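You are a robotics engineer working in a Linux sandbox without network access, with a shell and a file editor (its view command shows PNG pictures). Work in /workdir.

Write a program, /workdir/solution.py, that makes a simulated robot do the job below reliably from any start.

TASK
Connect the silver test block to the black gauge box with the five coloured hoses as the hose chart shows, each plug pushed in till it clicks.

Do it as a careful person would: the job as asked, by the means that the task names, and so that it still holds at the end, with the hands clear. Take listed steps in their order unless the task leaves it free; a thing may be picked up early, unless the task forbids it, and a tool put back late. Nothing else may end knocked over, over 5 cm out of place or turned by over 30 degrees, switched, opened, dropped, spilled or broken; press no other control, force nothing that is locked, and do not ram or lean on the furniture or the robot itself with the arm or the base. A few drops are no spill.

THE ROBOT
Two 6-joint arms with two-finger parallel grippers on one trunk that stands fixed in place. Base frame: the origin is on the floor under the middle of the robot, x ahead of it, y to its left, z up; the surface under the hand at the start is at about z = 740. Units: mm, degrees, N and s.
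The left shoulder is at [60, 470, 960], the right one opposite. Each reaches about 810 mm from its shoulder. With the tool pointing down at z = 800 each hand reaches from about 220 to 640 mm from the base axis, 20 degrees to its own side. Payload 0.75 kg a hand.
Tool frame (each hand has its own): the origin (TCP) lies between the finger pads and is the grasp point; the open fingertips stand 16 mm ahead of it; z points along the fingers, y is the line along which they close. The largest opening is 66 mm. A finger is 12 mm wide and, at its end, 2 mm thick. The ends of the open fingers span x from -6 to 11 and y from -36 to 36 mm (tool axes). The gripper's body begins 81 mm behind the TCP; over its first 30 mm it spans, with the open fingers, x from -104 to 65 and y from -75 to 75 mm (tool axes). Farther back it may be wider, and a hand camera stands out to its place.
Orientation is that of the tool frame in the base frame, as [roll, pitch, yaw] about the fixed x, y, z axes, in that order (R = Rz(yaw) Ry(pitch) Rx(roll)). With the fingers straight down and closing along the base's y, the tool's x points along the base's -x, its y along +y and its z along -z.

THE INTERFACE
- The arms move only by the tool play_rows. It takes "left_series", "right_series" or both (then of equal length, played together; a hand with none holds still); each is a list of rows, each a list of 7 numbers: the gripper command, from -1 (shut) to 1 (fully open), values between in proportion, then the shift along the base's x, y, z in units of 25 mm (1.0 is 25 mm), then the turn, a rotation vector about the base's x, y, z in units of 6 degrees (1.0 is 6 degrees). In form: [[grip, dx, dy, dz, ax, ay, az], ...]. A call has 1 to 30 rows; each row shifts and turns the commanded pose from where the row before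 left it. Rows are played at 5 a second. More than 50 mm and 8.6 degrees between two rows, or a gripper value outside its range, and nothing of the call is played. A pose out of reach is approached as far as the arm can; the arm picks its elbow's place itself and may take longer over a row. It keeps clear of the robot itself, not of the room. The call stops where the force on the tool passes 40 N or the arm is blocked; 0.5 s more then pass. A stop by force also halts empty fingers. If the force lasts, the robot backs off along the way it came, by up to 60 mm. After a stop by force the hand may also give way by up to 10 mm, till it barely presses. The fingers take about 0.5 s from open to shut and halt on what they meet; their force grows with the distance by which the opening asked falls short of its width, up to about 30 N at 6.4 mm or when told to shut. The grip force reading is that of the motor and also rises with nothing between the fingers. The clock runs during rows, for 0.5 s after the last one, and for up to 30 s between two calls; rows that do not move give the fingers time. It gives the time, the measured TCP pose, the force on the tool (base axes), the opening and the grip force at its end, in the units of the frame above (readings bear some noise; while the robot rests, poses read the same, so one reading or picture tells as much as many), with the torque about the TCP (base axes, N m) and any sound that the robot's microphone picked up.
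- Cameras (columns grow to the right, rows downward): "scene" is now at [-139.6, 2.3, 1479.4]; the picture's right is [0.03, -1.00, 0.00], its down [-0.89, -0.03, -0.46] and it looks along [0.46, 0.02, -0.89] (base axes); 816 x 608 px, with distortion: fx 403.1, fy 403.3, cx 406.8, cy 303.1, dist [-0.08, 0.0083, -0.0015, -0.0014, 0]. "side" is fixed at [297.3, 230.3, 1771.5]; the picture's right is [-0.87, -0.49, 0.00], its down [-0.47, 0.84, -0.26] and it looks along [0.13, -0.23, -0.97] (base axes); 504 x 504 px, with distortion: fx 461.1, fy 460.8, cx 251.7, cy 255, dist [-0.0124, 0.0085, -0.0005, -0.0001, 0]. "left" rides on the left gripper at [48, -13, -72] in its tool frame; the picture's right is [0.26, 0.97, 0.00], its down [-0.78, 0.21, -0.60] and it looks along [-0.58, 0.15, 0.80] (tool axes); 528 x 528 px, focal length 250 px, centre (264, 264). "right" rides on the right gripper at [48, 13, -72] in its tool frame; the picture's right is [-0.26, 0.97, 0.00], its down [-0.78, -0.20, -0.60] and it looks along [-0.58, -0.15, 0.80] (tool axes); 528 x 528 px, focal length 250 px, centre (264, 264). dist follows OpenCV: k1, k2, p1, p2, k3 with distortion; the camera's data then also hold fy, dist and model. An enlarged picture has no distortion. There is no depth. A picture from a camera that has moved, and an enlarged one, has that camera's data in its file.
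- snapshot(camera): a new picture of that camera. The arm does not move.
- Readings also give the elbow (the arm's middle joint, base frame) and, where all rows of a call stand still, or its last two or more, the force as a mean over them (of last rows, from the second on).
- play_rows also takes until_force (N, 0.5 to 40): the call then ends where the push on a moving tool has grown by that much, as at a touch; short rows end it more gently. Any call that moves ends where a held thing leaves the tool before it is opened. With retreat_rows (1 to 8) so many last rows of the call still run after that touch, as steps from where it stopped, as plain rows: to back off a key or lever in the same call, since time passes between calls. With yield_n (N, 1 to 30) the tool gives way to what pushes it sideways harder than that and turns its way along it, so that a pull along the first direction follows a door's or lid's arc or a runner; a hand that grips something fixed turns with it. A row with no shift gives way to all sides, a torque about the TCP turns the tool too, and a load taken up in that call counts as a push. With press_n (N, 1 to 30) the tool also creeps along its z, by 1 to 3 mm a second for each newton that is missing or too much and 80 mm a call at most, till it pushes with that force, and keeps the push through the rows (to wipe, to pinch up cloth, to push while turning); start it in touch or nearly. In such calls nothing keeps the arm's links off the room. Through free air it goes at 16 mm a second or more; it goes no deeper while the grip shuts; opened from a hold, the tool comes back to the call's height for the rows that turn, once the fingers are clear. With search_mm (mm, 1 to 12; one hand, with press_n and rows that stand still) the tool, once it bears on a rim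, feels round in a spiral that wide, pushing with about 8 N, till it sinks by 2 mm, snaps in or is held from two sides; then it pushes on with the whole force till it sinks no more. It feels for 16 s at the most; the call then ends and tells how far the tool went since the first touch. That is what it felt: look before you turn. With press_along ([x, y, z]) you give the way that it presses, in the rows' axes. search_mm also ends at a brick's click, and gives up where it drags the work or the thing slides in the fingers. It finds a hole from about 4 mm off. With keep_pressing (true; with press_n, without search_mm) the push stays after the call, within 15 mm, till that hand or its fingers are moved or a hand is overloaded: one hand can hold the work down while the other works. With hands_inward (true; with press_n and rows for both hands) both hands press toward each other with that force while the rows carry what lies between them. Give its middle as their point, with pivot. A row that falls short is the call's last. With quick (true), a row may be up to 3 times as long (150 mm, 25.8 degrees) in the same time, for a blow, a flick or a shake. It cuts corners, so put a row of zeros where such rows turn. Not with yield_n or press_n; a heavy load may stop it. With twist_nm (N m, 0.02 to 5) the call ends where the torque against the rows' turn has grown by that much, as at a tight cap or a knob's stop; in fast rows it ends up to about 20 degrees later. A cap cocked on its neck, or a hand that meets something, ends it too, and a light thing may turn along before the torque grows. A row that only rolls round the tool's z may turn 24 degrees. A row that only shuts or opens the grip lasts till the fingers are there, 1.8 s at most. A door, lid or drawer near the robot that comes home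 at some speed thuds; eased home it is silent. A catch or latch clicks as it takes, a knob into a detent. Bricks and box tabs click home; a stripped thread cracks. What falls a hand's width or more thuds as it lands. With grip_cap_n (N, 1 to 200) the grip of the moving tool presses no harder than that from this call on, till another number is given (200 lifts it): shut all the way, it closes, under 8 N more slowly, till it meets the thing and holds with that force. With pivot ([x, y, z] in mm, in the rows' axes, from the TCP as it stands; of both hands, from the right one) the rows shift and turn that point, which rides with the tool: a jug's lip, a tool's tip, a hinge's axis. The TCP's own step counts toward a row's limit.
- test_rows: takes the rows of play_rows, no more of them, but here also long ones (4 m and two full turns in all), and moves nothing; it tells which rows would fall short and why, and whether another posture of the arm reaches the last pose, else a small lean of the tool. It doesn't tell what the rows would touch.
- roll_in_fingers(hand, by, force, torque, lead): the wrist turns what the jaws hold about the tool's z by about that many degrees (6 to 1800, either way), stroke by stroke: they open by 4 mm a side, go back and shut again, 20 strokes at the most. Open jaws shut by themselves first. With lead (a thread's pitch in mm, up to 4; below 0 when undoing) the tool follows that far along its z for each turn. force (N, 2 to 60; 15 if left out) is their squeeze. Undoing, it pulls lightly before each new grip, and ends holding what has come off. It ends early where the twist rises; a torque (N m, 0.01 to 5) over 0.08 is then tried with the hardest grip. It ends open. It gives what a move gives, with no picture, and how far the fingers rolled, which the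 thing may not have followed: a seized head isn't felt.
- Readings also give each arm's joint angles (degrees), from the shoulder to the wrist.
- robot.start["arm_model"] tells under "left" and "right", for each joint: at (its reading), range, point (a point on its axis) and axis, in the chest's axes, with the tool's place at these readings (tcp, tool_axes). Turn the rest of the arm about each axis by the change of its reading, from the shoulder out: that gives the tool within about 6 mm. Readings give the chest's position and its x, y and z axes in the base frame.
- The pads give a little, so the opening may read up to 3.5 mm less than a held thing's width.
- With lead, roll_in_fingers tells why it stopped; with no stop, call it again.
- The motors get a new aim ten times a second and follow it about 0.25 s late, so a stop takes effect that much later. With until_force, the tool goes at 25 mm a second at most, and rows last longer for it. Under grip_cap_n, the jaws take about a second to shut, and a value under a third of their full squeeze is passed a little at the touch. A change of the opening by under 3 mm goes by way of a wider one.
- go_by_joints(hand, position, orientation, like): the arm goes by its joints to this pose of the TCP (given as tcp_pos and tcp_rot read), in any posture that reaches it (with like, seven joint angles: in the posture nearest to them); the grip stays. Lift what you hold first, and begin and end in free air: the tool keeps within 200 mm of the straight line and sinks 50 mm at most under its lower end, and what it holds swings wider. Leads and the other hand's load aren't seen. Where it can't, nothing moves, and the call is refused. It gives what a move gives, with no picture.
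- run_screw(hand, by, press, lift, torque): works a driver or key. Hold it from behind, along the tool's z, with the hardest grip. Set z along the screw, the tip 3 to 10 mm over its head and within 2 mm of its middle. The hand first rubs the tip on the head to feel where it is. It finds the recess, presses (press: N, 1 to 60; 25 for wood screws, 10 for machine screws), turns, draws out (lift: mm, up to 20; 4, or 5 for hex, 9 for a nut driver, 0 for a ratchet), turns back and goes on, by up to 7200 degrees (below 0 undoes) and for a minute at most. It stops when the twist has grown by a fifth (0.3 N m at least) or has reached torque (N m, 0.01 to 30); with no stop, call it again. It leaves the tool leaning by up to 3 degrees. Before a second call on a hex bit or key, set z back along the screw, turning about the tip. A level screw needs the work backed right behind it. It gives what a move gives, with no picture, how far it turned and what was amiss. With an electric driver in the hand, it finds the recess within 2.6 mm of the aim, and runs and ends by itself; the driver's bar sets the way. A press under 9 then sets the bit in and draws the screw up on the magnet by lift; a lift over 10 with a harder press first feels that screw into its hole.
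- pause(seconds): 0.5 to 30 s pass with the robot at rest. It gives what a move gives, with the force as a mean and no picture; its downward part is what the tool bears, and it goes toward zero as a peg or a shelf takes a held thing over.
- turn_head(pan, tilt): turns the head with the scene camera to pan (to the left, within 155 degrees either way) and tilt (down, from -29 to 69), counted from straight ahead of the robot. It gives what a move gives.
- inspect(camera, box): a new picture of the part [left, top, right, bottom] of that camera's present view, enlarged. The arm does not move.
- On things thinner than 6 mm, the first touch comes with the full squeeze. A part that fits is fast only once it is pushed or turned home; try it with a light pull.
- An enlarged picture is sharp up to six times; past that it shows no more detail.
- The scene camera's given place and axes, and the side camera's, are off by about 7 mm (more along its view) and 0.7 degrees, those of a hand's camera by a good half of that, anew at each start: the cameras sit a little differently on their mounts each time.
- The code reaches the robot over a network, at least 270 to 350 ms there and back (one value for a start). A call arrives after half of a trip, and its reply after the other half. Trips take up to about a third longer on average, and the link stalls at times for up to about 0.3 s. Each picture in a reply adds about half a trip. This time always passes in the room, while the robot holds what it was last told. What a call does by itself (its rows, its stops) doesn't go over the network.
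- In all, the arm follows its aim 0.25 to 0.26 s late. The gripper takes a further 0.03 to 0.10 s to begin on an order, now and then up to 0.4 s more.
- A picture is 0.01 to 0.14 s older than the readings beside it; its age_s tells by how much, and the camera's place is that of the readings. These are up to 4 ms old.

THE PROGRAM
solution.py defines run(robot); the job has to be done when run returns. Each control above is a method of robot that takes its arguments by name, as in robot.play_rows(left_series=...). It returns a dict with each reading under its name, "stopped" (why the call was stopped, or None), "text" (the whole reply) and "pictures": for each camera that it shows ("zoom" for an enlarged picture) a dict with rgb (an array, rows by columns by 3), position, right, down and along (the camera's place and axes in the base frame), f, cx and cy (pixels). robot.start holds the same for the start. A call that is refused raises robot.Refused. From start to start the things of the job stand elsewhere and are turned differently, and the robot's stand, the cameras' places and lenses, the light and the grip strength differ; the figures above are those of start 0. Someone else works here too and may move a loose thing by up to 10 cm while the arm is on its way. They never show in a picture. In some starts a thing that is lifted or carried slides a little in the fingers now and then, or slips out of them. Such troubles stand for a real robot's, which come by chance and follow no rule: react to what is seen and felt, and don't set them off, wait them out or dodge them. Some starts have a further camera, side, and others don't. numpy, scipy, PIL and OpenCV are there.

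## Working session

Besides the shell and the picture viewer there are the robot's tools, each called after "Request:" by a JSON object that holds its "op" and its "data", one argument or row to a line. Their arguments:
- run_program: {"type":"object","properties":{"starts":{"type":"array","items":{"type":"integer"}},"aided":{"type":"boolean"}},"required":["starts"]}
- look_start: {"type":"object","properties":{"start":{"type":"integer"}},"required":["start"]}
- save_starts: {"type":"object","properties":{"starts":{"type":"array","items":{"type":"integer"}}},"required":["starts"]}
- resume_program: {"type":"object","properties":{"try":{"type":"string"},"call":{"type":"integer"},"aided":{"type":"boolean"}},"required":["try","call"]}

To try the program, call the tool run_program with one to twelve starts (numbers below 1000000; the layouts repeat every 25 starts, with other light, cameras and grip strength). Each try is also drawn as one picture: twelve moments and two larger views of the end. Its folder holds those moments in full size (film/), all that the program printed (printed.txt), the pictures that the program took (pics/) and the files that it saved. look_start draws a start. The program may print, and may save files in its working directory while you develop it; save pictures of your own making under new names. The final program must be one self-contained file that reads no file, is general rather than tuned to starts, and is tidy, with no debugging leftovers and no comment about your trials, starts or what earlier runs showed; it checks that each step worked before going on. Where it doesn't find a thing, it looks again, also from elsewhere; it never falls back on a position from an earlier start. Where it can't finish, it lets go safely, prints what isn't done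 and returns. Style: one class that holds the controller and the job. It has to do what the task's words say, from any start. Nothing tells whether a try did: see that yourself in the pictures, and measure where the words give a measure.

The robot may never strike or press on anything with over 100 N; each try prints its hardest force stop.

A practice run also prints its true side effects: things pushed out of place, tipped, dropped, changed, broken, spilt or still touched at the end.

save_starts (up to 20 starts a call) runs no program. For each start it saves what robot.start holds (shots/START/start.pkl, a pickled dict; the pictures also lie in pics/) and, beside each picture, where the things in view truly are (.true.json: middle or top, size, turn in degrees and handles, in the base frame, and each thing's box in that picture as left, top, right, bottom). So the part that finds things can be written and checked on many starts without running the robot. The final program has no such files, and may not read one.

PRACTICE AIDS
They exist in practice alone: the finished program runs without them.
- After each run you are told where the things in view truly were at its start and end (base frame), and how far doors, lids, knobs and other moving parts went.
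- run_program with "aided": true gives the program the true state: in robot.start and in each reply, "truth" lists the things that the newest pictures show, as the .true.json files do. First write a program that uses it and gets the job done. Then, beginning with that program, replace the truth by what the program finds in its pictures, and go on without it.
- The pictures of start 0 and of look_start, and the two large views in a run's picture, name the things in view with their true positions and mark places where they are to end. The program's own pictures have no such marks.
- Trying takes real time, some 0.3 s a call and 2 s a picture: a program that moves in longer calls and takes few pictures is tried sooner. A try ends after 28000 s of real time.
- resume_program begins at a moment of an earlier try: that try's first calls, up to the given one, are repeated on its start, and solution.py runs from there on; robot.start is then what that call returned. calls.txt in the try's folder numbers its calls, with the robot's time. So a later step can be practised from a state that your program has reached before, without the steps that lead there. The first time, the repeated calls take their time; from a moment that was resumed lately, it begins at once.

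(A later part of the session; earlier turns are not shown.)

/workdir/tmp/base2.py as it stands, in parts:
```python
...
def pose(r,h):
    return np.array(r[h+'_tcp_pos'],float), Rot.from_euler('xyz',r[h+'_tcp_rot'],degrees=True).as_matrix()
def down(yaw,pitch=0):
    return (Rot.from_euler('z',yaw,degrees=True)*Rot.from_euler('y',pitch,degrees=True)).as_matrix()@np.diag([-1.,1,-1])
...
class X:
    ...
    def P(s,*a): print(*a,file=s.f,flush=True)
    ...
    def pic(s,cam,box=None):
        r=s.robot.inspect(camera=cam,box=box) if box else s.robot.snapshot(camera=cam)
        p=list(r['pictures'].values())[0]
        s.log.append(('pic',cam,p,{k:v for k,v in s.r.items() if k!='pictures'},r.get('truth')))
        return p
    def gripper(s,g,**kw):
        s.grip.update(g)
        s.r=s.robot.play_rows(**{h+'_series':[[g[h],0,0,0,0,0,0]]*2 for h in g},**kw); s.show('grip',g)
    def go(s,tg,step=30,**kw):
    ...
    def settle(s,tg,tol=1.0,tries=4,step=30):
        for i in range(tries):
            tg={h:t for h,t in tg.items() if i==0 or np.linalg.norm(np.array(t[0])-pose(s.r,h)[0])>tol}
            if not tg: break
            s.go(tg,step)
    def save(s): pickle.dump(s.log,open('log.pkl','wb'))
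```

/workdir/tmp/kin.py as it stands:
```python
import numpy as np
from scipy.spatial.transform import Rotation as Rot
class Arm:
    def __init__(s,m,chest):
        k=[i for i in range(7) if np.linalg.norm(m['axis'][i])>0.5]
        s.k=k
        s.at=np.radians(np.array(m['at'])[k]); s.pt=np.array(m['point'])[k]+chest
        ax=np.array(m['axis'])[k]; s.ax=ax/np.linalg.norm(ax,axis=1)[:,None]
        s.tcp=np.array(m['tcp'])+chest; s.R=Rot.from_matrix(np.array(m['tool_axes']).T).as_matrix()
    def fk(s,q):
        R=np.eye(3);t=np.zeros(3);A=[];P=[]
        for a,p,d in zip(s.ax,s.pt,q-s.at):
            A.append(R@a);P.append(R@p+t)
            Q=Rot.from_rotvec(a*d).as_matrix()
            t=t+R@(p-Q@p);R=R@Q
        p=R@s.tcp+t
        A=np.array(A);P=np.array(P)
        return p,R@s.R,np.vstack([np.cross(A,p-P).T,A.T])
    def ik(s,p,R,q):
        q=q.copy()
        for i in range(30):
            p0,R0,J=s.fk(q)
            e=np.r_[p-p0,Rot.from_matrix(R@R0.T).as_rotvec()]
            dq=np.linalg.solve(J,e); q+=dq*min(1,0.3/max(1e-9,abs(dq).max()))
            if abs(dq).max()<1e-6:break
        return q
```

View /workdir/tmp/b.png

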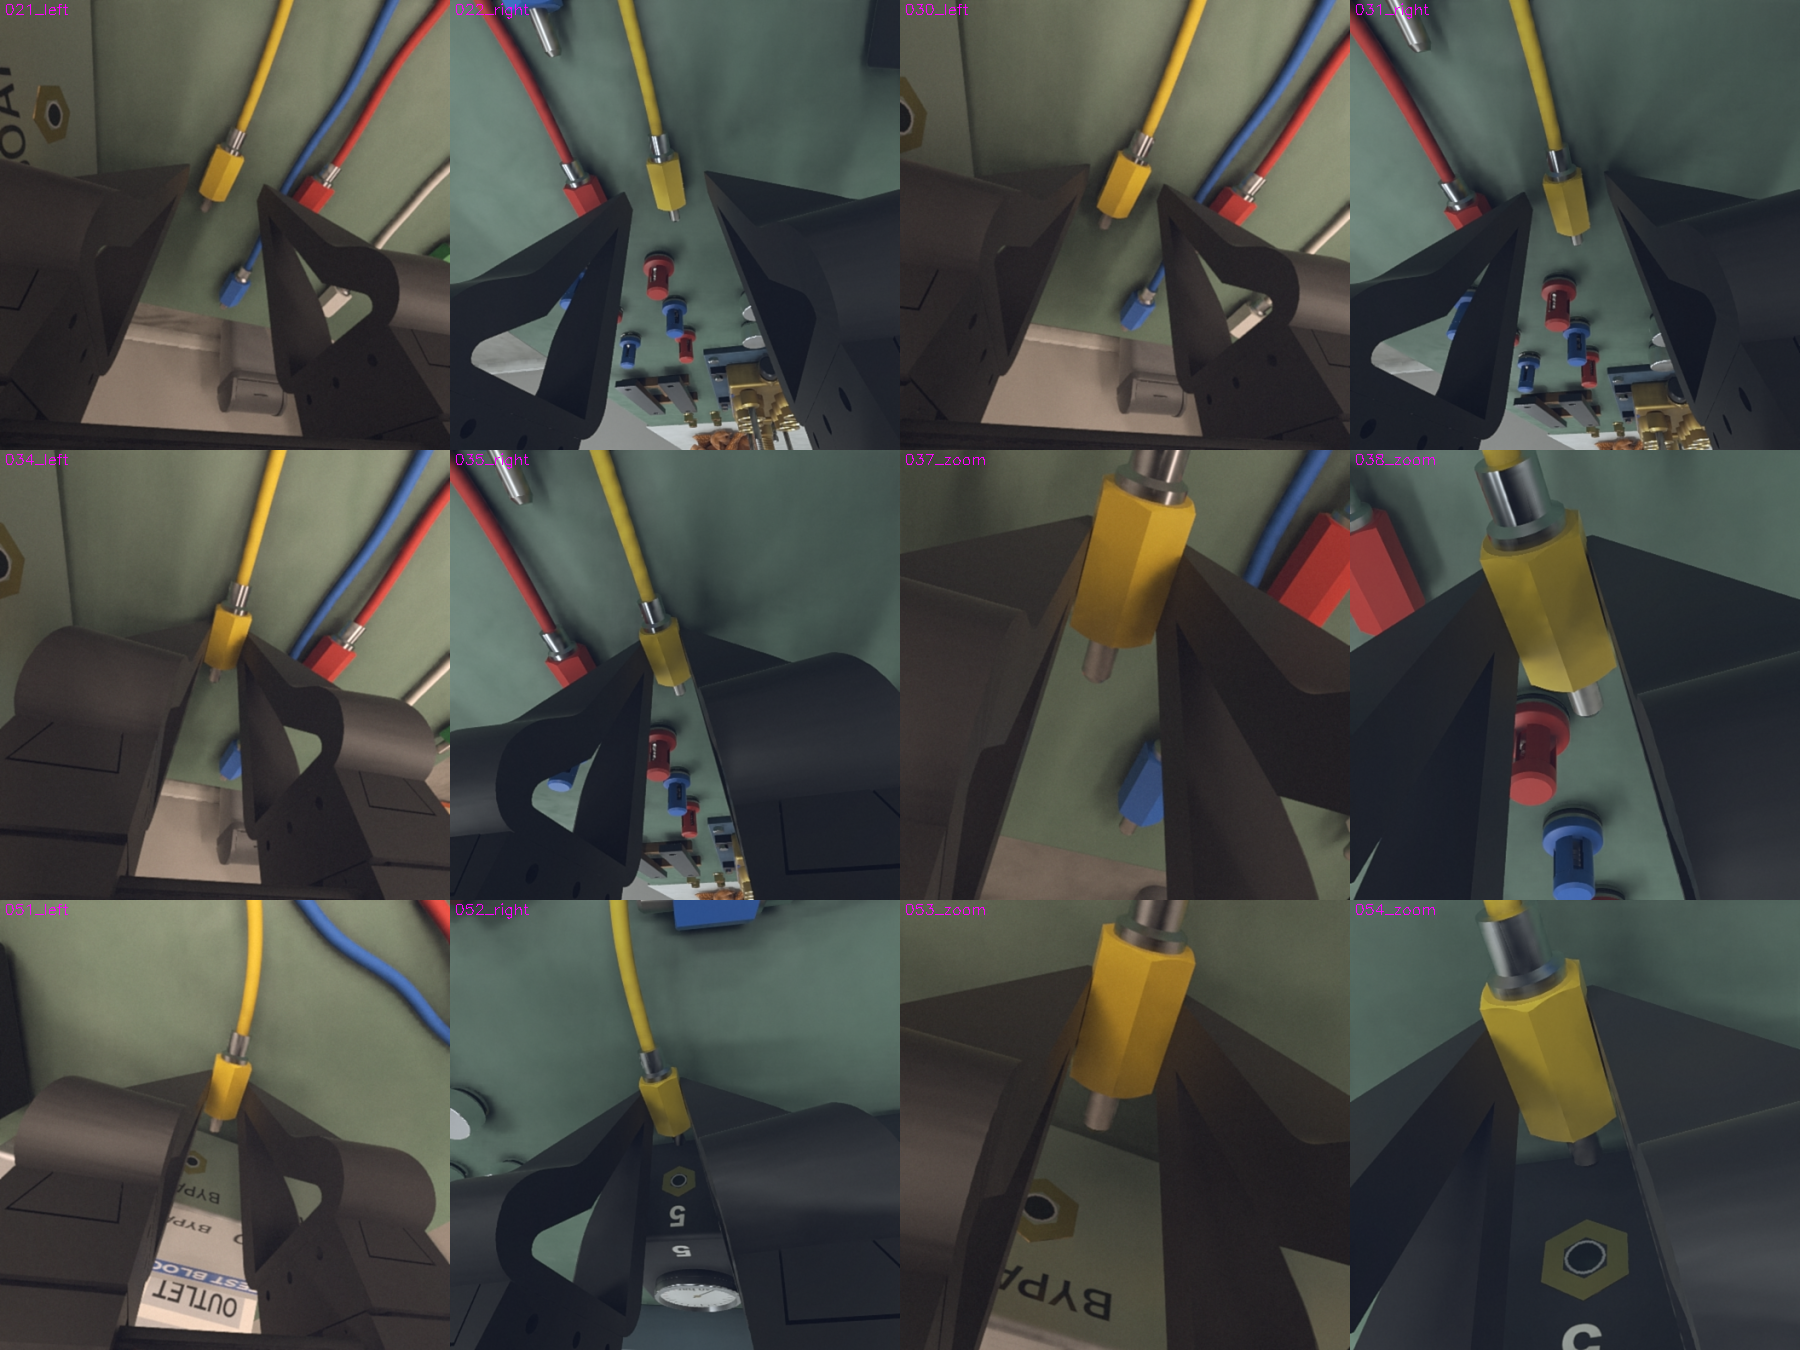

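View /workdir/tmp/a.png

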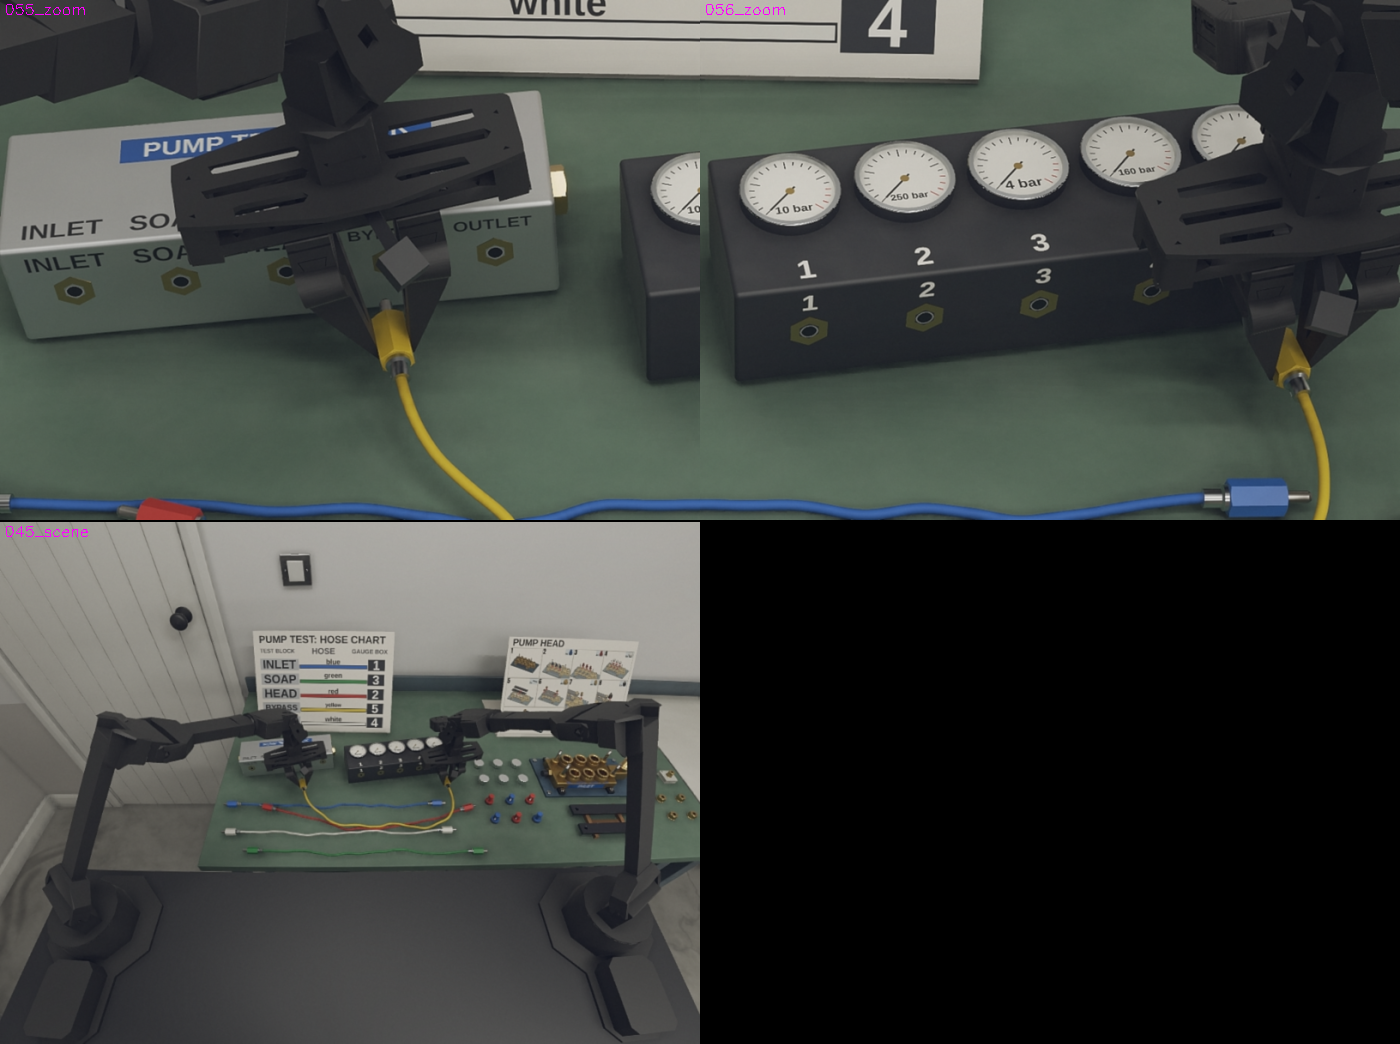

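```bash
cd /workdir; cat > tmp/an4.py <<'E'
import sys; sys.path.insert(0,'tmp')
from kin import *; from base import *
import pickle
from scipy.optimize import least_squares
np.set_printoptions(precision=2,suppress=True,linewidth=200,floatmode='fixed',sign=' ')
for s in range(3):
  for h in ('left','right'):
    st=pickle.load(open(f'shots/{s}/start.pkl','rb'))
    log=pickle.load(open(f'runs/005_start{s}/log.pkl','rb'))
    A=Arm(st['arm_model'][h],np.array([0,0,960.]))
    X=[];Y=[];qp=None;qcp=None;J_=[]
    for tag,cmd,r in log:
        qr=np.radians(np.array(r[h+'_joint angles'])[A.k]); p,R=pose(r,h)
        qm=A.ik(p,R,qr); qc=A.ik(*cmd[h],qr)
        if qp is not None and tag[:4] in('step','rand'):
            J=A.fk(qc)[2]; Ji=np.linalg.inv(J)
            B=np.hstack([Ji[:,:3],Ji[:,3:]@cmd[h][1]*np.pi/180])
            Jm=A.fk(qm)[2]
            for j in range(6):
                d=np.degrees(qm-qp)[j]
                if abs(d)>0.2 and d*(qc-qcp)[j]>0:
                    x=np.zeros(6+6+6+4);x[:6]=-np.degrees(B[j]);x[6+j]=1;x[12+j]=np.sign(d)
                    if j in(1,2): x[18+j-1]=(abs(Jm[2,j])-400)/100; x[20+j-1]=np.sign(d)*(abs(Jm[2,j])-400)/100
                    X.append(x);Y.append(np.degrees(qc-qm)[j]);J_.append(j)
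        qp=qm;qcp=qc
    X=np.array(X);Y=np.array(Y);J_=np.array(J_)
    reg=np.diag([.01]*3+[.05]*3+[.05]*6+[0]*6+[0.05]*4)
    w=least_squares(lambda w:np.r_[X@w-Y,reg@w],np.zeros(22),loss='soft_l1',f_scale=.1).x
    print(s,h,'dp',w[:3],'dR',w[3:6],'c',w[6:12],'\n     b',w[12:18],'g',w[18:],'rms',np.array([np.std((X@w-Y)[J_==j]) for j in range(6)]))
E
python3 tmp/an4.py
```

```text
0 left dp [-23.60  19.08 116.24] dR [ 2.55  2.47 -2.38] c [ -1.86 -16.89 -25.68   3.37  16.95  -0.23] 
     b [ 0.32  0.80 -0.30 -0.13  0.30  0.24] g [  5.75 -15.33   0.41  -0.54] rms [ 0.30  2.10  4.98  1.09  2.38  1.73]
0 right dp [-1.36 -7.06 16.66] dR [-1.96 -0.01  0.55] c [-1.14 -3.70  1.39  0.84  0.05 -0.75] 
     b [ 0.20  1.00  0.51  0.04  0.23  0.28] g [ 0.02  0.12  0.16  0.10] rms [ 0.19  0.39  0.53  0.63  0.45  0.67]
1 left dp [  9.08  -3.66 -11.95] dR [   0.75   -1.74 -101.81] c [ -0.29   3.50  -9.76  -0.73  -2.73 101.87] 
     b [ 0.11  0.54 -6.07  0.33  0.19  0.03] g [-0.48 -4.31 -0.34 -3.40] rms [ 0.22  2.49  5.28  0.39  3.39  0.47]
1 right dp [-0.97  0.98  6.02] dR [-0.52 -0.89 -0.10] c [ 0.15 -1.09 -0.18 -0.12 -0.26  0.10] 
     b [ 0.15  1.06  0.54  0.15  0.26  0.25] g [-0.41  0.01  0.14  0.05] rms [ 0.10  0.10  0.17  0.13  0.20  0.19]
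2 left dp [  3.08   5.01  20.94] dR [ 1.03 -0.59  3.64] c [-0.94 -2.31 -4.71  0.36  2.32 -4.80] 
     b [ 0.17  0.83  0.98  0.14  0.26  0.04] g [ 0.75 -1.98  0.13  0.30] rms [ 0.17  3.38  6.53  0.32  3.31  0.33]
2 right dp [  0.21   2.87  12.17] dR [-1.13 -0.73 -0.07] c [ 0.16 -1.19 -1.55  0.02  0.56  0.03] 
     b [ 0.18  1.14  0.41  0.18  0.23  0.19] g [-0.20 -0.41  0.16 -0.04] rms [ 0.08  0.14  0.22  0.14  0.21  0.17]
```

```bash
cd /workdir; cat > tmp/an5.py <<'E'
import sys; sys.path.insert(0,'tmp')
from kin import *; from base import *
import pickle
np.set_printoptions(precision=2,suppress=True,linewidth=200,floatmode='fixed',sign=' ')
for s in range(3):
  for h in ('right','left'):
    st=pickle.load(open(f'shots/{s}/start.pkl','rb'))
    log=pickle.load(open(f'runs/005_start{s}/log.pkl','rb'))
    A=Arm(st['arm_model'][h],np.array([0,0,960.]))
    print(s,h,st[h+'_tcp_pos'],st[h+'_tcp_rot'])
    for i in (25,75,125):
        tag,cmd,r=log[i]
        qr=np.radians(np.array(r[h+'_joint angles'])[A.k]); p,R=pose(r,h)
        qm=A.ik(p,R,qr); qc=A.ik(*cmd[h],qr)
        print('  ',tag,'err',np.degrees(qc-qm),'dp',cmd[h][0]-p,'rot',Rot.from_matrix(cmd[h][1]@R.T).as_rotvec(degrees=True))
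    print([ (i,l[2]['stopped']) for i,l in enumerate(log) if l[2]['stopped']])
E
python3 tmp/an5.py; grep -c . runs/005_start0/printed.txt
```

```text
0 right [318.8, -153.4, 1019.7] [-179.5, -0.6, 180.0]
   step0 err [-0.04  0.81 -1.55 -0.13  1.03  0.09] dp [ 2.75  1.45  0.42] rot [-0.29  0.13 -0.10]
   step0 err [-1.30  1.46 -0.66  1.94 -0.95 -3.08] dp [ 5.21  0.81 -5.15] rot [ 1.10  0.57  0.29]
   step0 err [-0.03 -0.29 -0.13 -1.34 -0.40  1.76] dp [ 4.05 -3.44  3.05] rot [-0.86 -1.26 -1.43]
[]
0 left [316.8, 158.5, 1075.0] [179.5, -0.3, 179.9]
   step0 err [ 0.06  1.52 -1.98 -0.54  0.84  0.25] dp [ 6.16 -1.93 -2.56] rot [ 0.60  0.13 -0.09]
   step0 err [-1.09  1.58 -1.14  1.85 -0.27 -2.32] dp [ 5.93 -2.02 -4.21] rot [-1.03  0.80  0.04]
   step0 err [ -1.02   9.71 -19.50   0.91  10.63   0.52] dp [16.42 -4.84  3.72] rot [-0.12  1.23  1.40]
[]
1 right [348.3, -231.5, 1089.6] [-179.6, -0.5, -180.0]
   step0 err [-0.10  0.90 -2.00 -0.06  1.22 -0.03] dp [ 3.62  1.36  1.53] rot [-0.11  0.06 -0.03]
   step0 err [-0.95  1.13 -0.33  1.43 -1.26 -1.99] dp [ 4.32  1.40 -4.76] rot [ 1.09  0.24  0.04]
   step0 err [-0.16  1.14 -1.83 -0.22  0.77 -0.17] dp [ 5.56  0.29 -0.89] rot [-0.20 -0.02  0.10]
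[]
1 left [342.8, 89.8, 979.6] [179.3, -0.4, -180.0]
   step0 err [-0.20  1.19 -1.52 -0.76  0.57  0.31] dp [ 6.05  1.29 -2.72] rot [ 0.69 -0.11  0.16]
   step0 err [-1.30  1.32 -0.27  1.65 -1.43 -2.44] dp [ 4.76 -0.36 -6.42] rot [-1.20  0.56 -0.04]
   step0 err [ -0.16   7.19 -14.71   0.02   8.18  -0.59] dp [ 9.50 -5.20  4.55] rot [ 0.37  0.53 -0.54]
[]
2 right [338.6, -104.4, 980.8] [-179.5, -0.3, -179.8]
   step0 err [-0.00  1.44 -1.69 -0.62  0.66  0.34] dp [ 4.15  0.99 -4.85] rot [-0.70 -0.09 -0.12]
   step0 err [-1.21  1.95 -0.90  1.28 -0.99 -2.05] dp [ 5.60 -0.20 -7.97] rot [ 0.72  0.74 -0.06]
   step0 err [-0.09  1.00 -1.10 -0.69  0.57  0.10] dp [ 3.20 -2.24 -3.22] rot [-0.80  0.22 -0.03]
[]
2 left [299.8, 189.1, 1102.0] [179.6, -0.4, 180.0]
   step0 err [ 0.03  1.23 -1.62 -0.15  0.58  0.27] dp [ 5.04 -2.47 -2.11] rot [ 0.20  0.10  0.16]
   step0 err [-0.71  1.34 -0.87  1.61 -0.81 -1.75] dp [ 4.88 -2.96 -4.71] rot [-1.08  0.35  0.15]
   step0 err [-0.21  0.10  0.10  0.19  0.47 -1.08] dp [ 7.45 -4.35  0.94] rot [ 0.14  0.68 -0.91]
[]
423
```

```bash
cd /workdir; cat > tmp/geo.py <<'E'
import json,numpy as np
from scipy.spatial.transform import Rotation as Rot
from scipy.optimize import least_squares
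np.set_printoptions(precision=2,suppress=True,linewidth=200)
c4=json.load(open('runs/004_start0/pics/004_zoom.json'));c5=json.load(open('runs/004_start0/pics/005_zoom.json'))
def proj(c,P,e):
    R=np.array([c['right'],c['down'],c['along']])@Rot.from_rotvec(e[3:6]/57.3).as_matrix()
    v=(np.array(P)-np.array(c['position'])-e[:3])@R.T
    return v[:,:2]/v[:,2:]*c['f']+[c['cx'],c['cy']]
def W(c,yaw,L):
    a=np.radians(yaw);u=np.array([np.cos(a),np.sin(a),0]);n=np.array([-np.sin(a),np.cos(a),0])
    L=np.array(L,float);return np.array([*c,740])+L[:,:1]*u+L[:,1:2]*n+L[:,2:]*np.array([0,0,1])
def res(w):
    e=w[:6];Lb,pb,hb,Hg,pg,hg,dd,dh,yb,yg,ob=w[6:17];cb=w[17:19];cg=w[19:21]
    B=[[(i-2)*pb,-40,hb] for i in range(5)]+[[-Lb/2,-40,66],[Lb/2,-40,66],[-Lb/2,-40,0],[Lb/2,-40,0],[-Lb/2,40,66],[Lb/2,40,66]]
    ub=[(180,439),(285,430),(389,420),(492,411),(595,401),(104,402),(657,353),(134,487),(658,439),(116,286),(640,241)]
    G=[[(i-2)*pg,-45,hg] for i in range(5)]+[[-145,-45,Hg],[145,-45,Hg],[-145,-45,0],[145,-45,0],[-145,45,Hg],[145,45,Hg]]+[[(i-2)*pg,dd,dh] for i in range(5)]
    ug=[(109,479),(223,465),(336,452),(448,439),(558,426),(35,443),(639,377),(39,530),(610,460),(10,311),(580,249),(91,340),(204,327),(316,315),(426,302),(536,290)]
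    return np.r_[(proj(c4,W(cb,yb,B),e)-ub).ravel(),(proj(c5,W(cg,yg,G),e)-ug).ravel(),(cb-[569,182])*2,(cg-[551,-132])*2,(yb+83)*2,(yg+82)*2,e[:3]/7,e[3:]/.7,(dh-73)*3,ob,
       (proj(c4,[[458,235,748.7]],e)-[259,572]).ravel(),(proj(c5,[[441,-313,748.7]],e)-[715,592]).ravel()]
r=least_squares(res,np.r_[np.zeros(6),260,50,33,64,54,33,10,73,-83,-82,0,569,182,551,-132])
print(r.x[:6],dict(zip('Lb,pb,hb,Hg,pg,hg,dd,dh,yb,yg,ob'.split(','),r.x[6:17].round(2))),r.x[17:]);print(r.fun)
E
python3 tmp/geo.py; python3 -c "
import cv2
a=cv2.imread('runs/006_start0/pics/054_zoom.png');b=cv2.imread('runs/006_start0/pics/053_zoom.png');c=cv2.imread('runs/004_start0/pics/021_zoom.png');d=cv2.imread('runs/004_start0/pics/020_zoom.png');e=cv2.imread('runs/004_start0/pics/011_zoom.png')
import numpy as np
f=lambda x:cv2.resize(np.clip((x/255.)**0.7*300,0,255).astype('uint8'),(500,500),interpolation=cv2.INTER_CUBIC)
cv2.imwrite('tmp/a.png',np.vstack([np.hstack([f(a[350:500,200:350]),f(c[340:490,215:365]),f(d[378:528,210:360])]),np.hstack([f(a[0:330,60:390]),f(b[0:300,130:430]),f(e[90:370,120:400])])]))"
```

```text
[-4.89  0.3   2.62 -0.44 -0.47  0.14] {'Lb': np.float64(260.98), 'pb': np.float64(50.25), 'hb': np.float64(35.1), 'Hg': np.float64(63.19), 'pg': np.float64(55.19), 'hg': np.float64(33.7), 'dd': np.float64(9.89), 'dh': np.float64(72.64), 'yb': np.float64(-83.47), 'yg': np.float64(-81.75), 'ob': np.float64(-0.0)} [ 569.51  182.16  551.95 -132.39]
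[ 0.78 -0.08  0.58 -0.58  0.65 -0.02  1.   -0.4   0.64  0.3  -2.47 -0.97 -3.13 -1.24  1.48  4.63  1.48  4.25 -0.54 -2.58  0.04 -2.34 -0.15 -0.6  -0.5   0.08 -0.98 -0.12 -1.57 -0.18 -1.25 -0.12  1.48
  2.61 -0.03 -0.95 -1.48  1.57  0.65  3.25 -0.13 -0.77 -0.75 -1.06  0.18 -0.59  0.39 -0.16  0.49 -0.62  1.48  0.06  1.38 -0.15  1.01  0.33  1.9  -0.77 -0.93  0.49 -0.7   0.04  0.37 -0.63 -0.67  0.2
 -1.09 -0.    1.22 -1.71 -0.8  -1.25]
```

View /workdir/tmp/a.png

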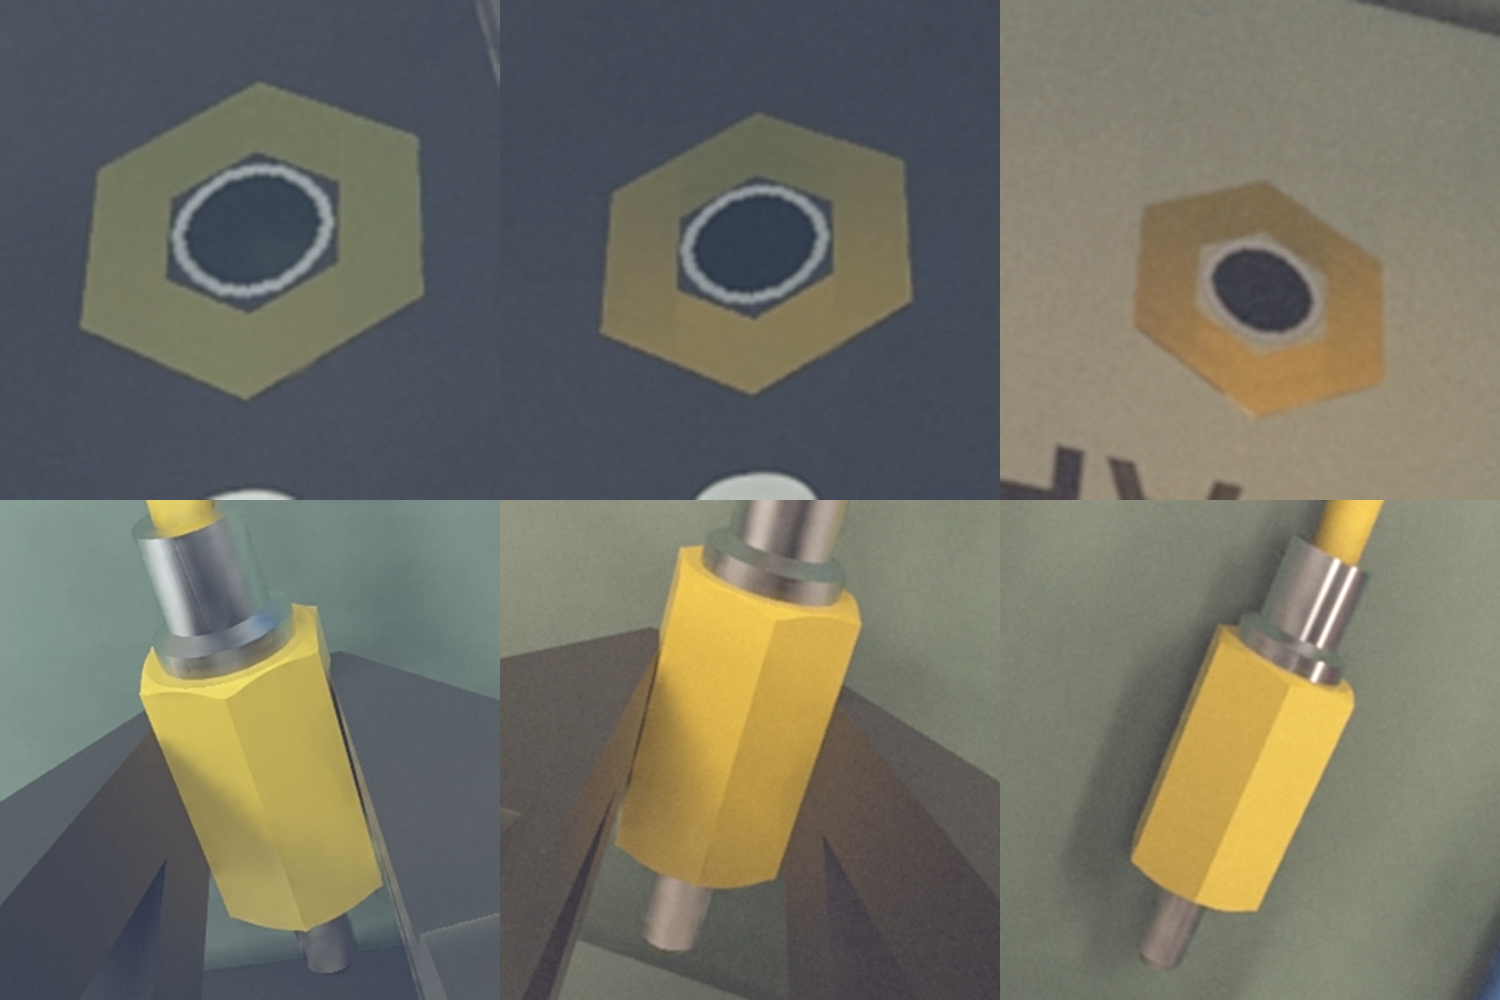

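```bash
cd /workdir; cat tmp/base2.py > solution.py; cat >> solution.py <<'E'
def proj(p,P):
    v=(np.array(P,float)-p['position'])@np.array([p['right'],p['down'],p['along']]).T
    return v[:,:2]/v[:,2:]*p['f']+[p['cx'],p['cy']]
def box(p,P):
    u=proj(p,P);H_,W_=p['rgb'].shape[:2]
    return [int(v) for v in (*np.maximum(u.min(0),0),*np.minimum(u.max(0),[W_,H_]))]
def run(robot):
    x=X(robot)
    x.go({'left':([300,470,980],down(45)),'right':([300,-470,980],down(-45))})
    robot.turn_head(pan=0,tilt=52)
    p=x.pic('scene')
    x.pic('scene',box(p,[[170,500,740],[170,-40,740],[690,500,815],[690,-40,815]]))
    x.pic('scene',box(p,[[170,-520,740],[170,40,740],[690,-520,815],[690,40,815]]))
    x.pic('scene',box(p,[[560,420,740],[560,-260,740],[760,420,1050],[760,-260,1050]]))
    T=[t for t in robot.start['truth'] if 'plug' in t['name']]
    k=int(robot.start['left_tcp_pos'][0]*10)%5
    col=['blue','green','red','yellow','white'][k]
    pl=sorted([np.array(t['centre']) for t in T if col in t['name']],key=lambda c:-c[1])
    x.pic('left');x.pic('right')
    if len(pl)==2 and pl[1][0]<500:
        x.grip={'left':0.,'right':0.}
        pit=[0,-15,-30][int(robot.start['right_tcp_pos'][0]*10)%3]
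        x.P(col,pit)
        R={'left':down(90,pit),'right':down(-90,pit)};P=dict(zip(H,pl))
        x.go({h:(P[h]+[0,0,150],R[h]) for h in H})
        x.settle({h:(P[h]-R[h][:,2]*45,R[h]) for h in H},tol=3,tries=2)
        x.pic('left');x.pic('right')
        x.settle({h:(P[h]-R[h][:,2]*10,R[h]) for h in H},tol=3,tries=2,step=10)
        x.gripper({'left':-1,'right':-1})
        x.go({h:(P[h]+[0,0,60],R[h]) for h in H})
        x.pic('left',[164,140,364,340]);x.pic('right',[164,140,364,340])
    x.save()
E
```

```text
(no output)
```

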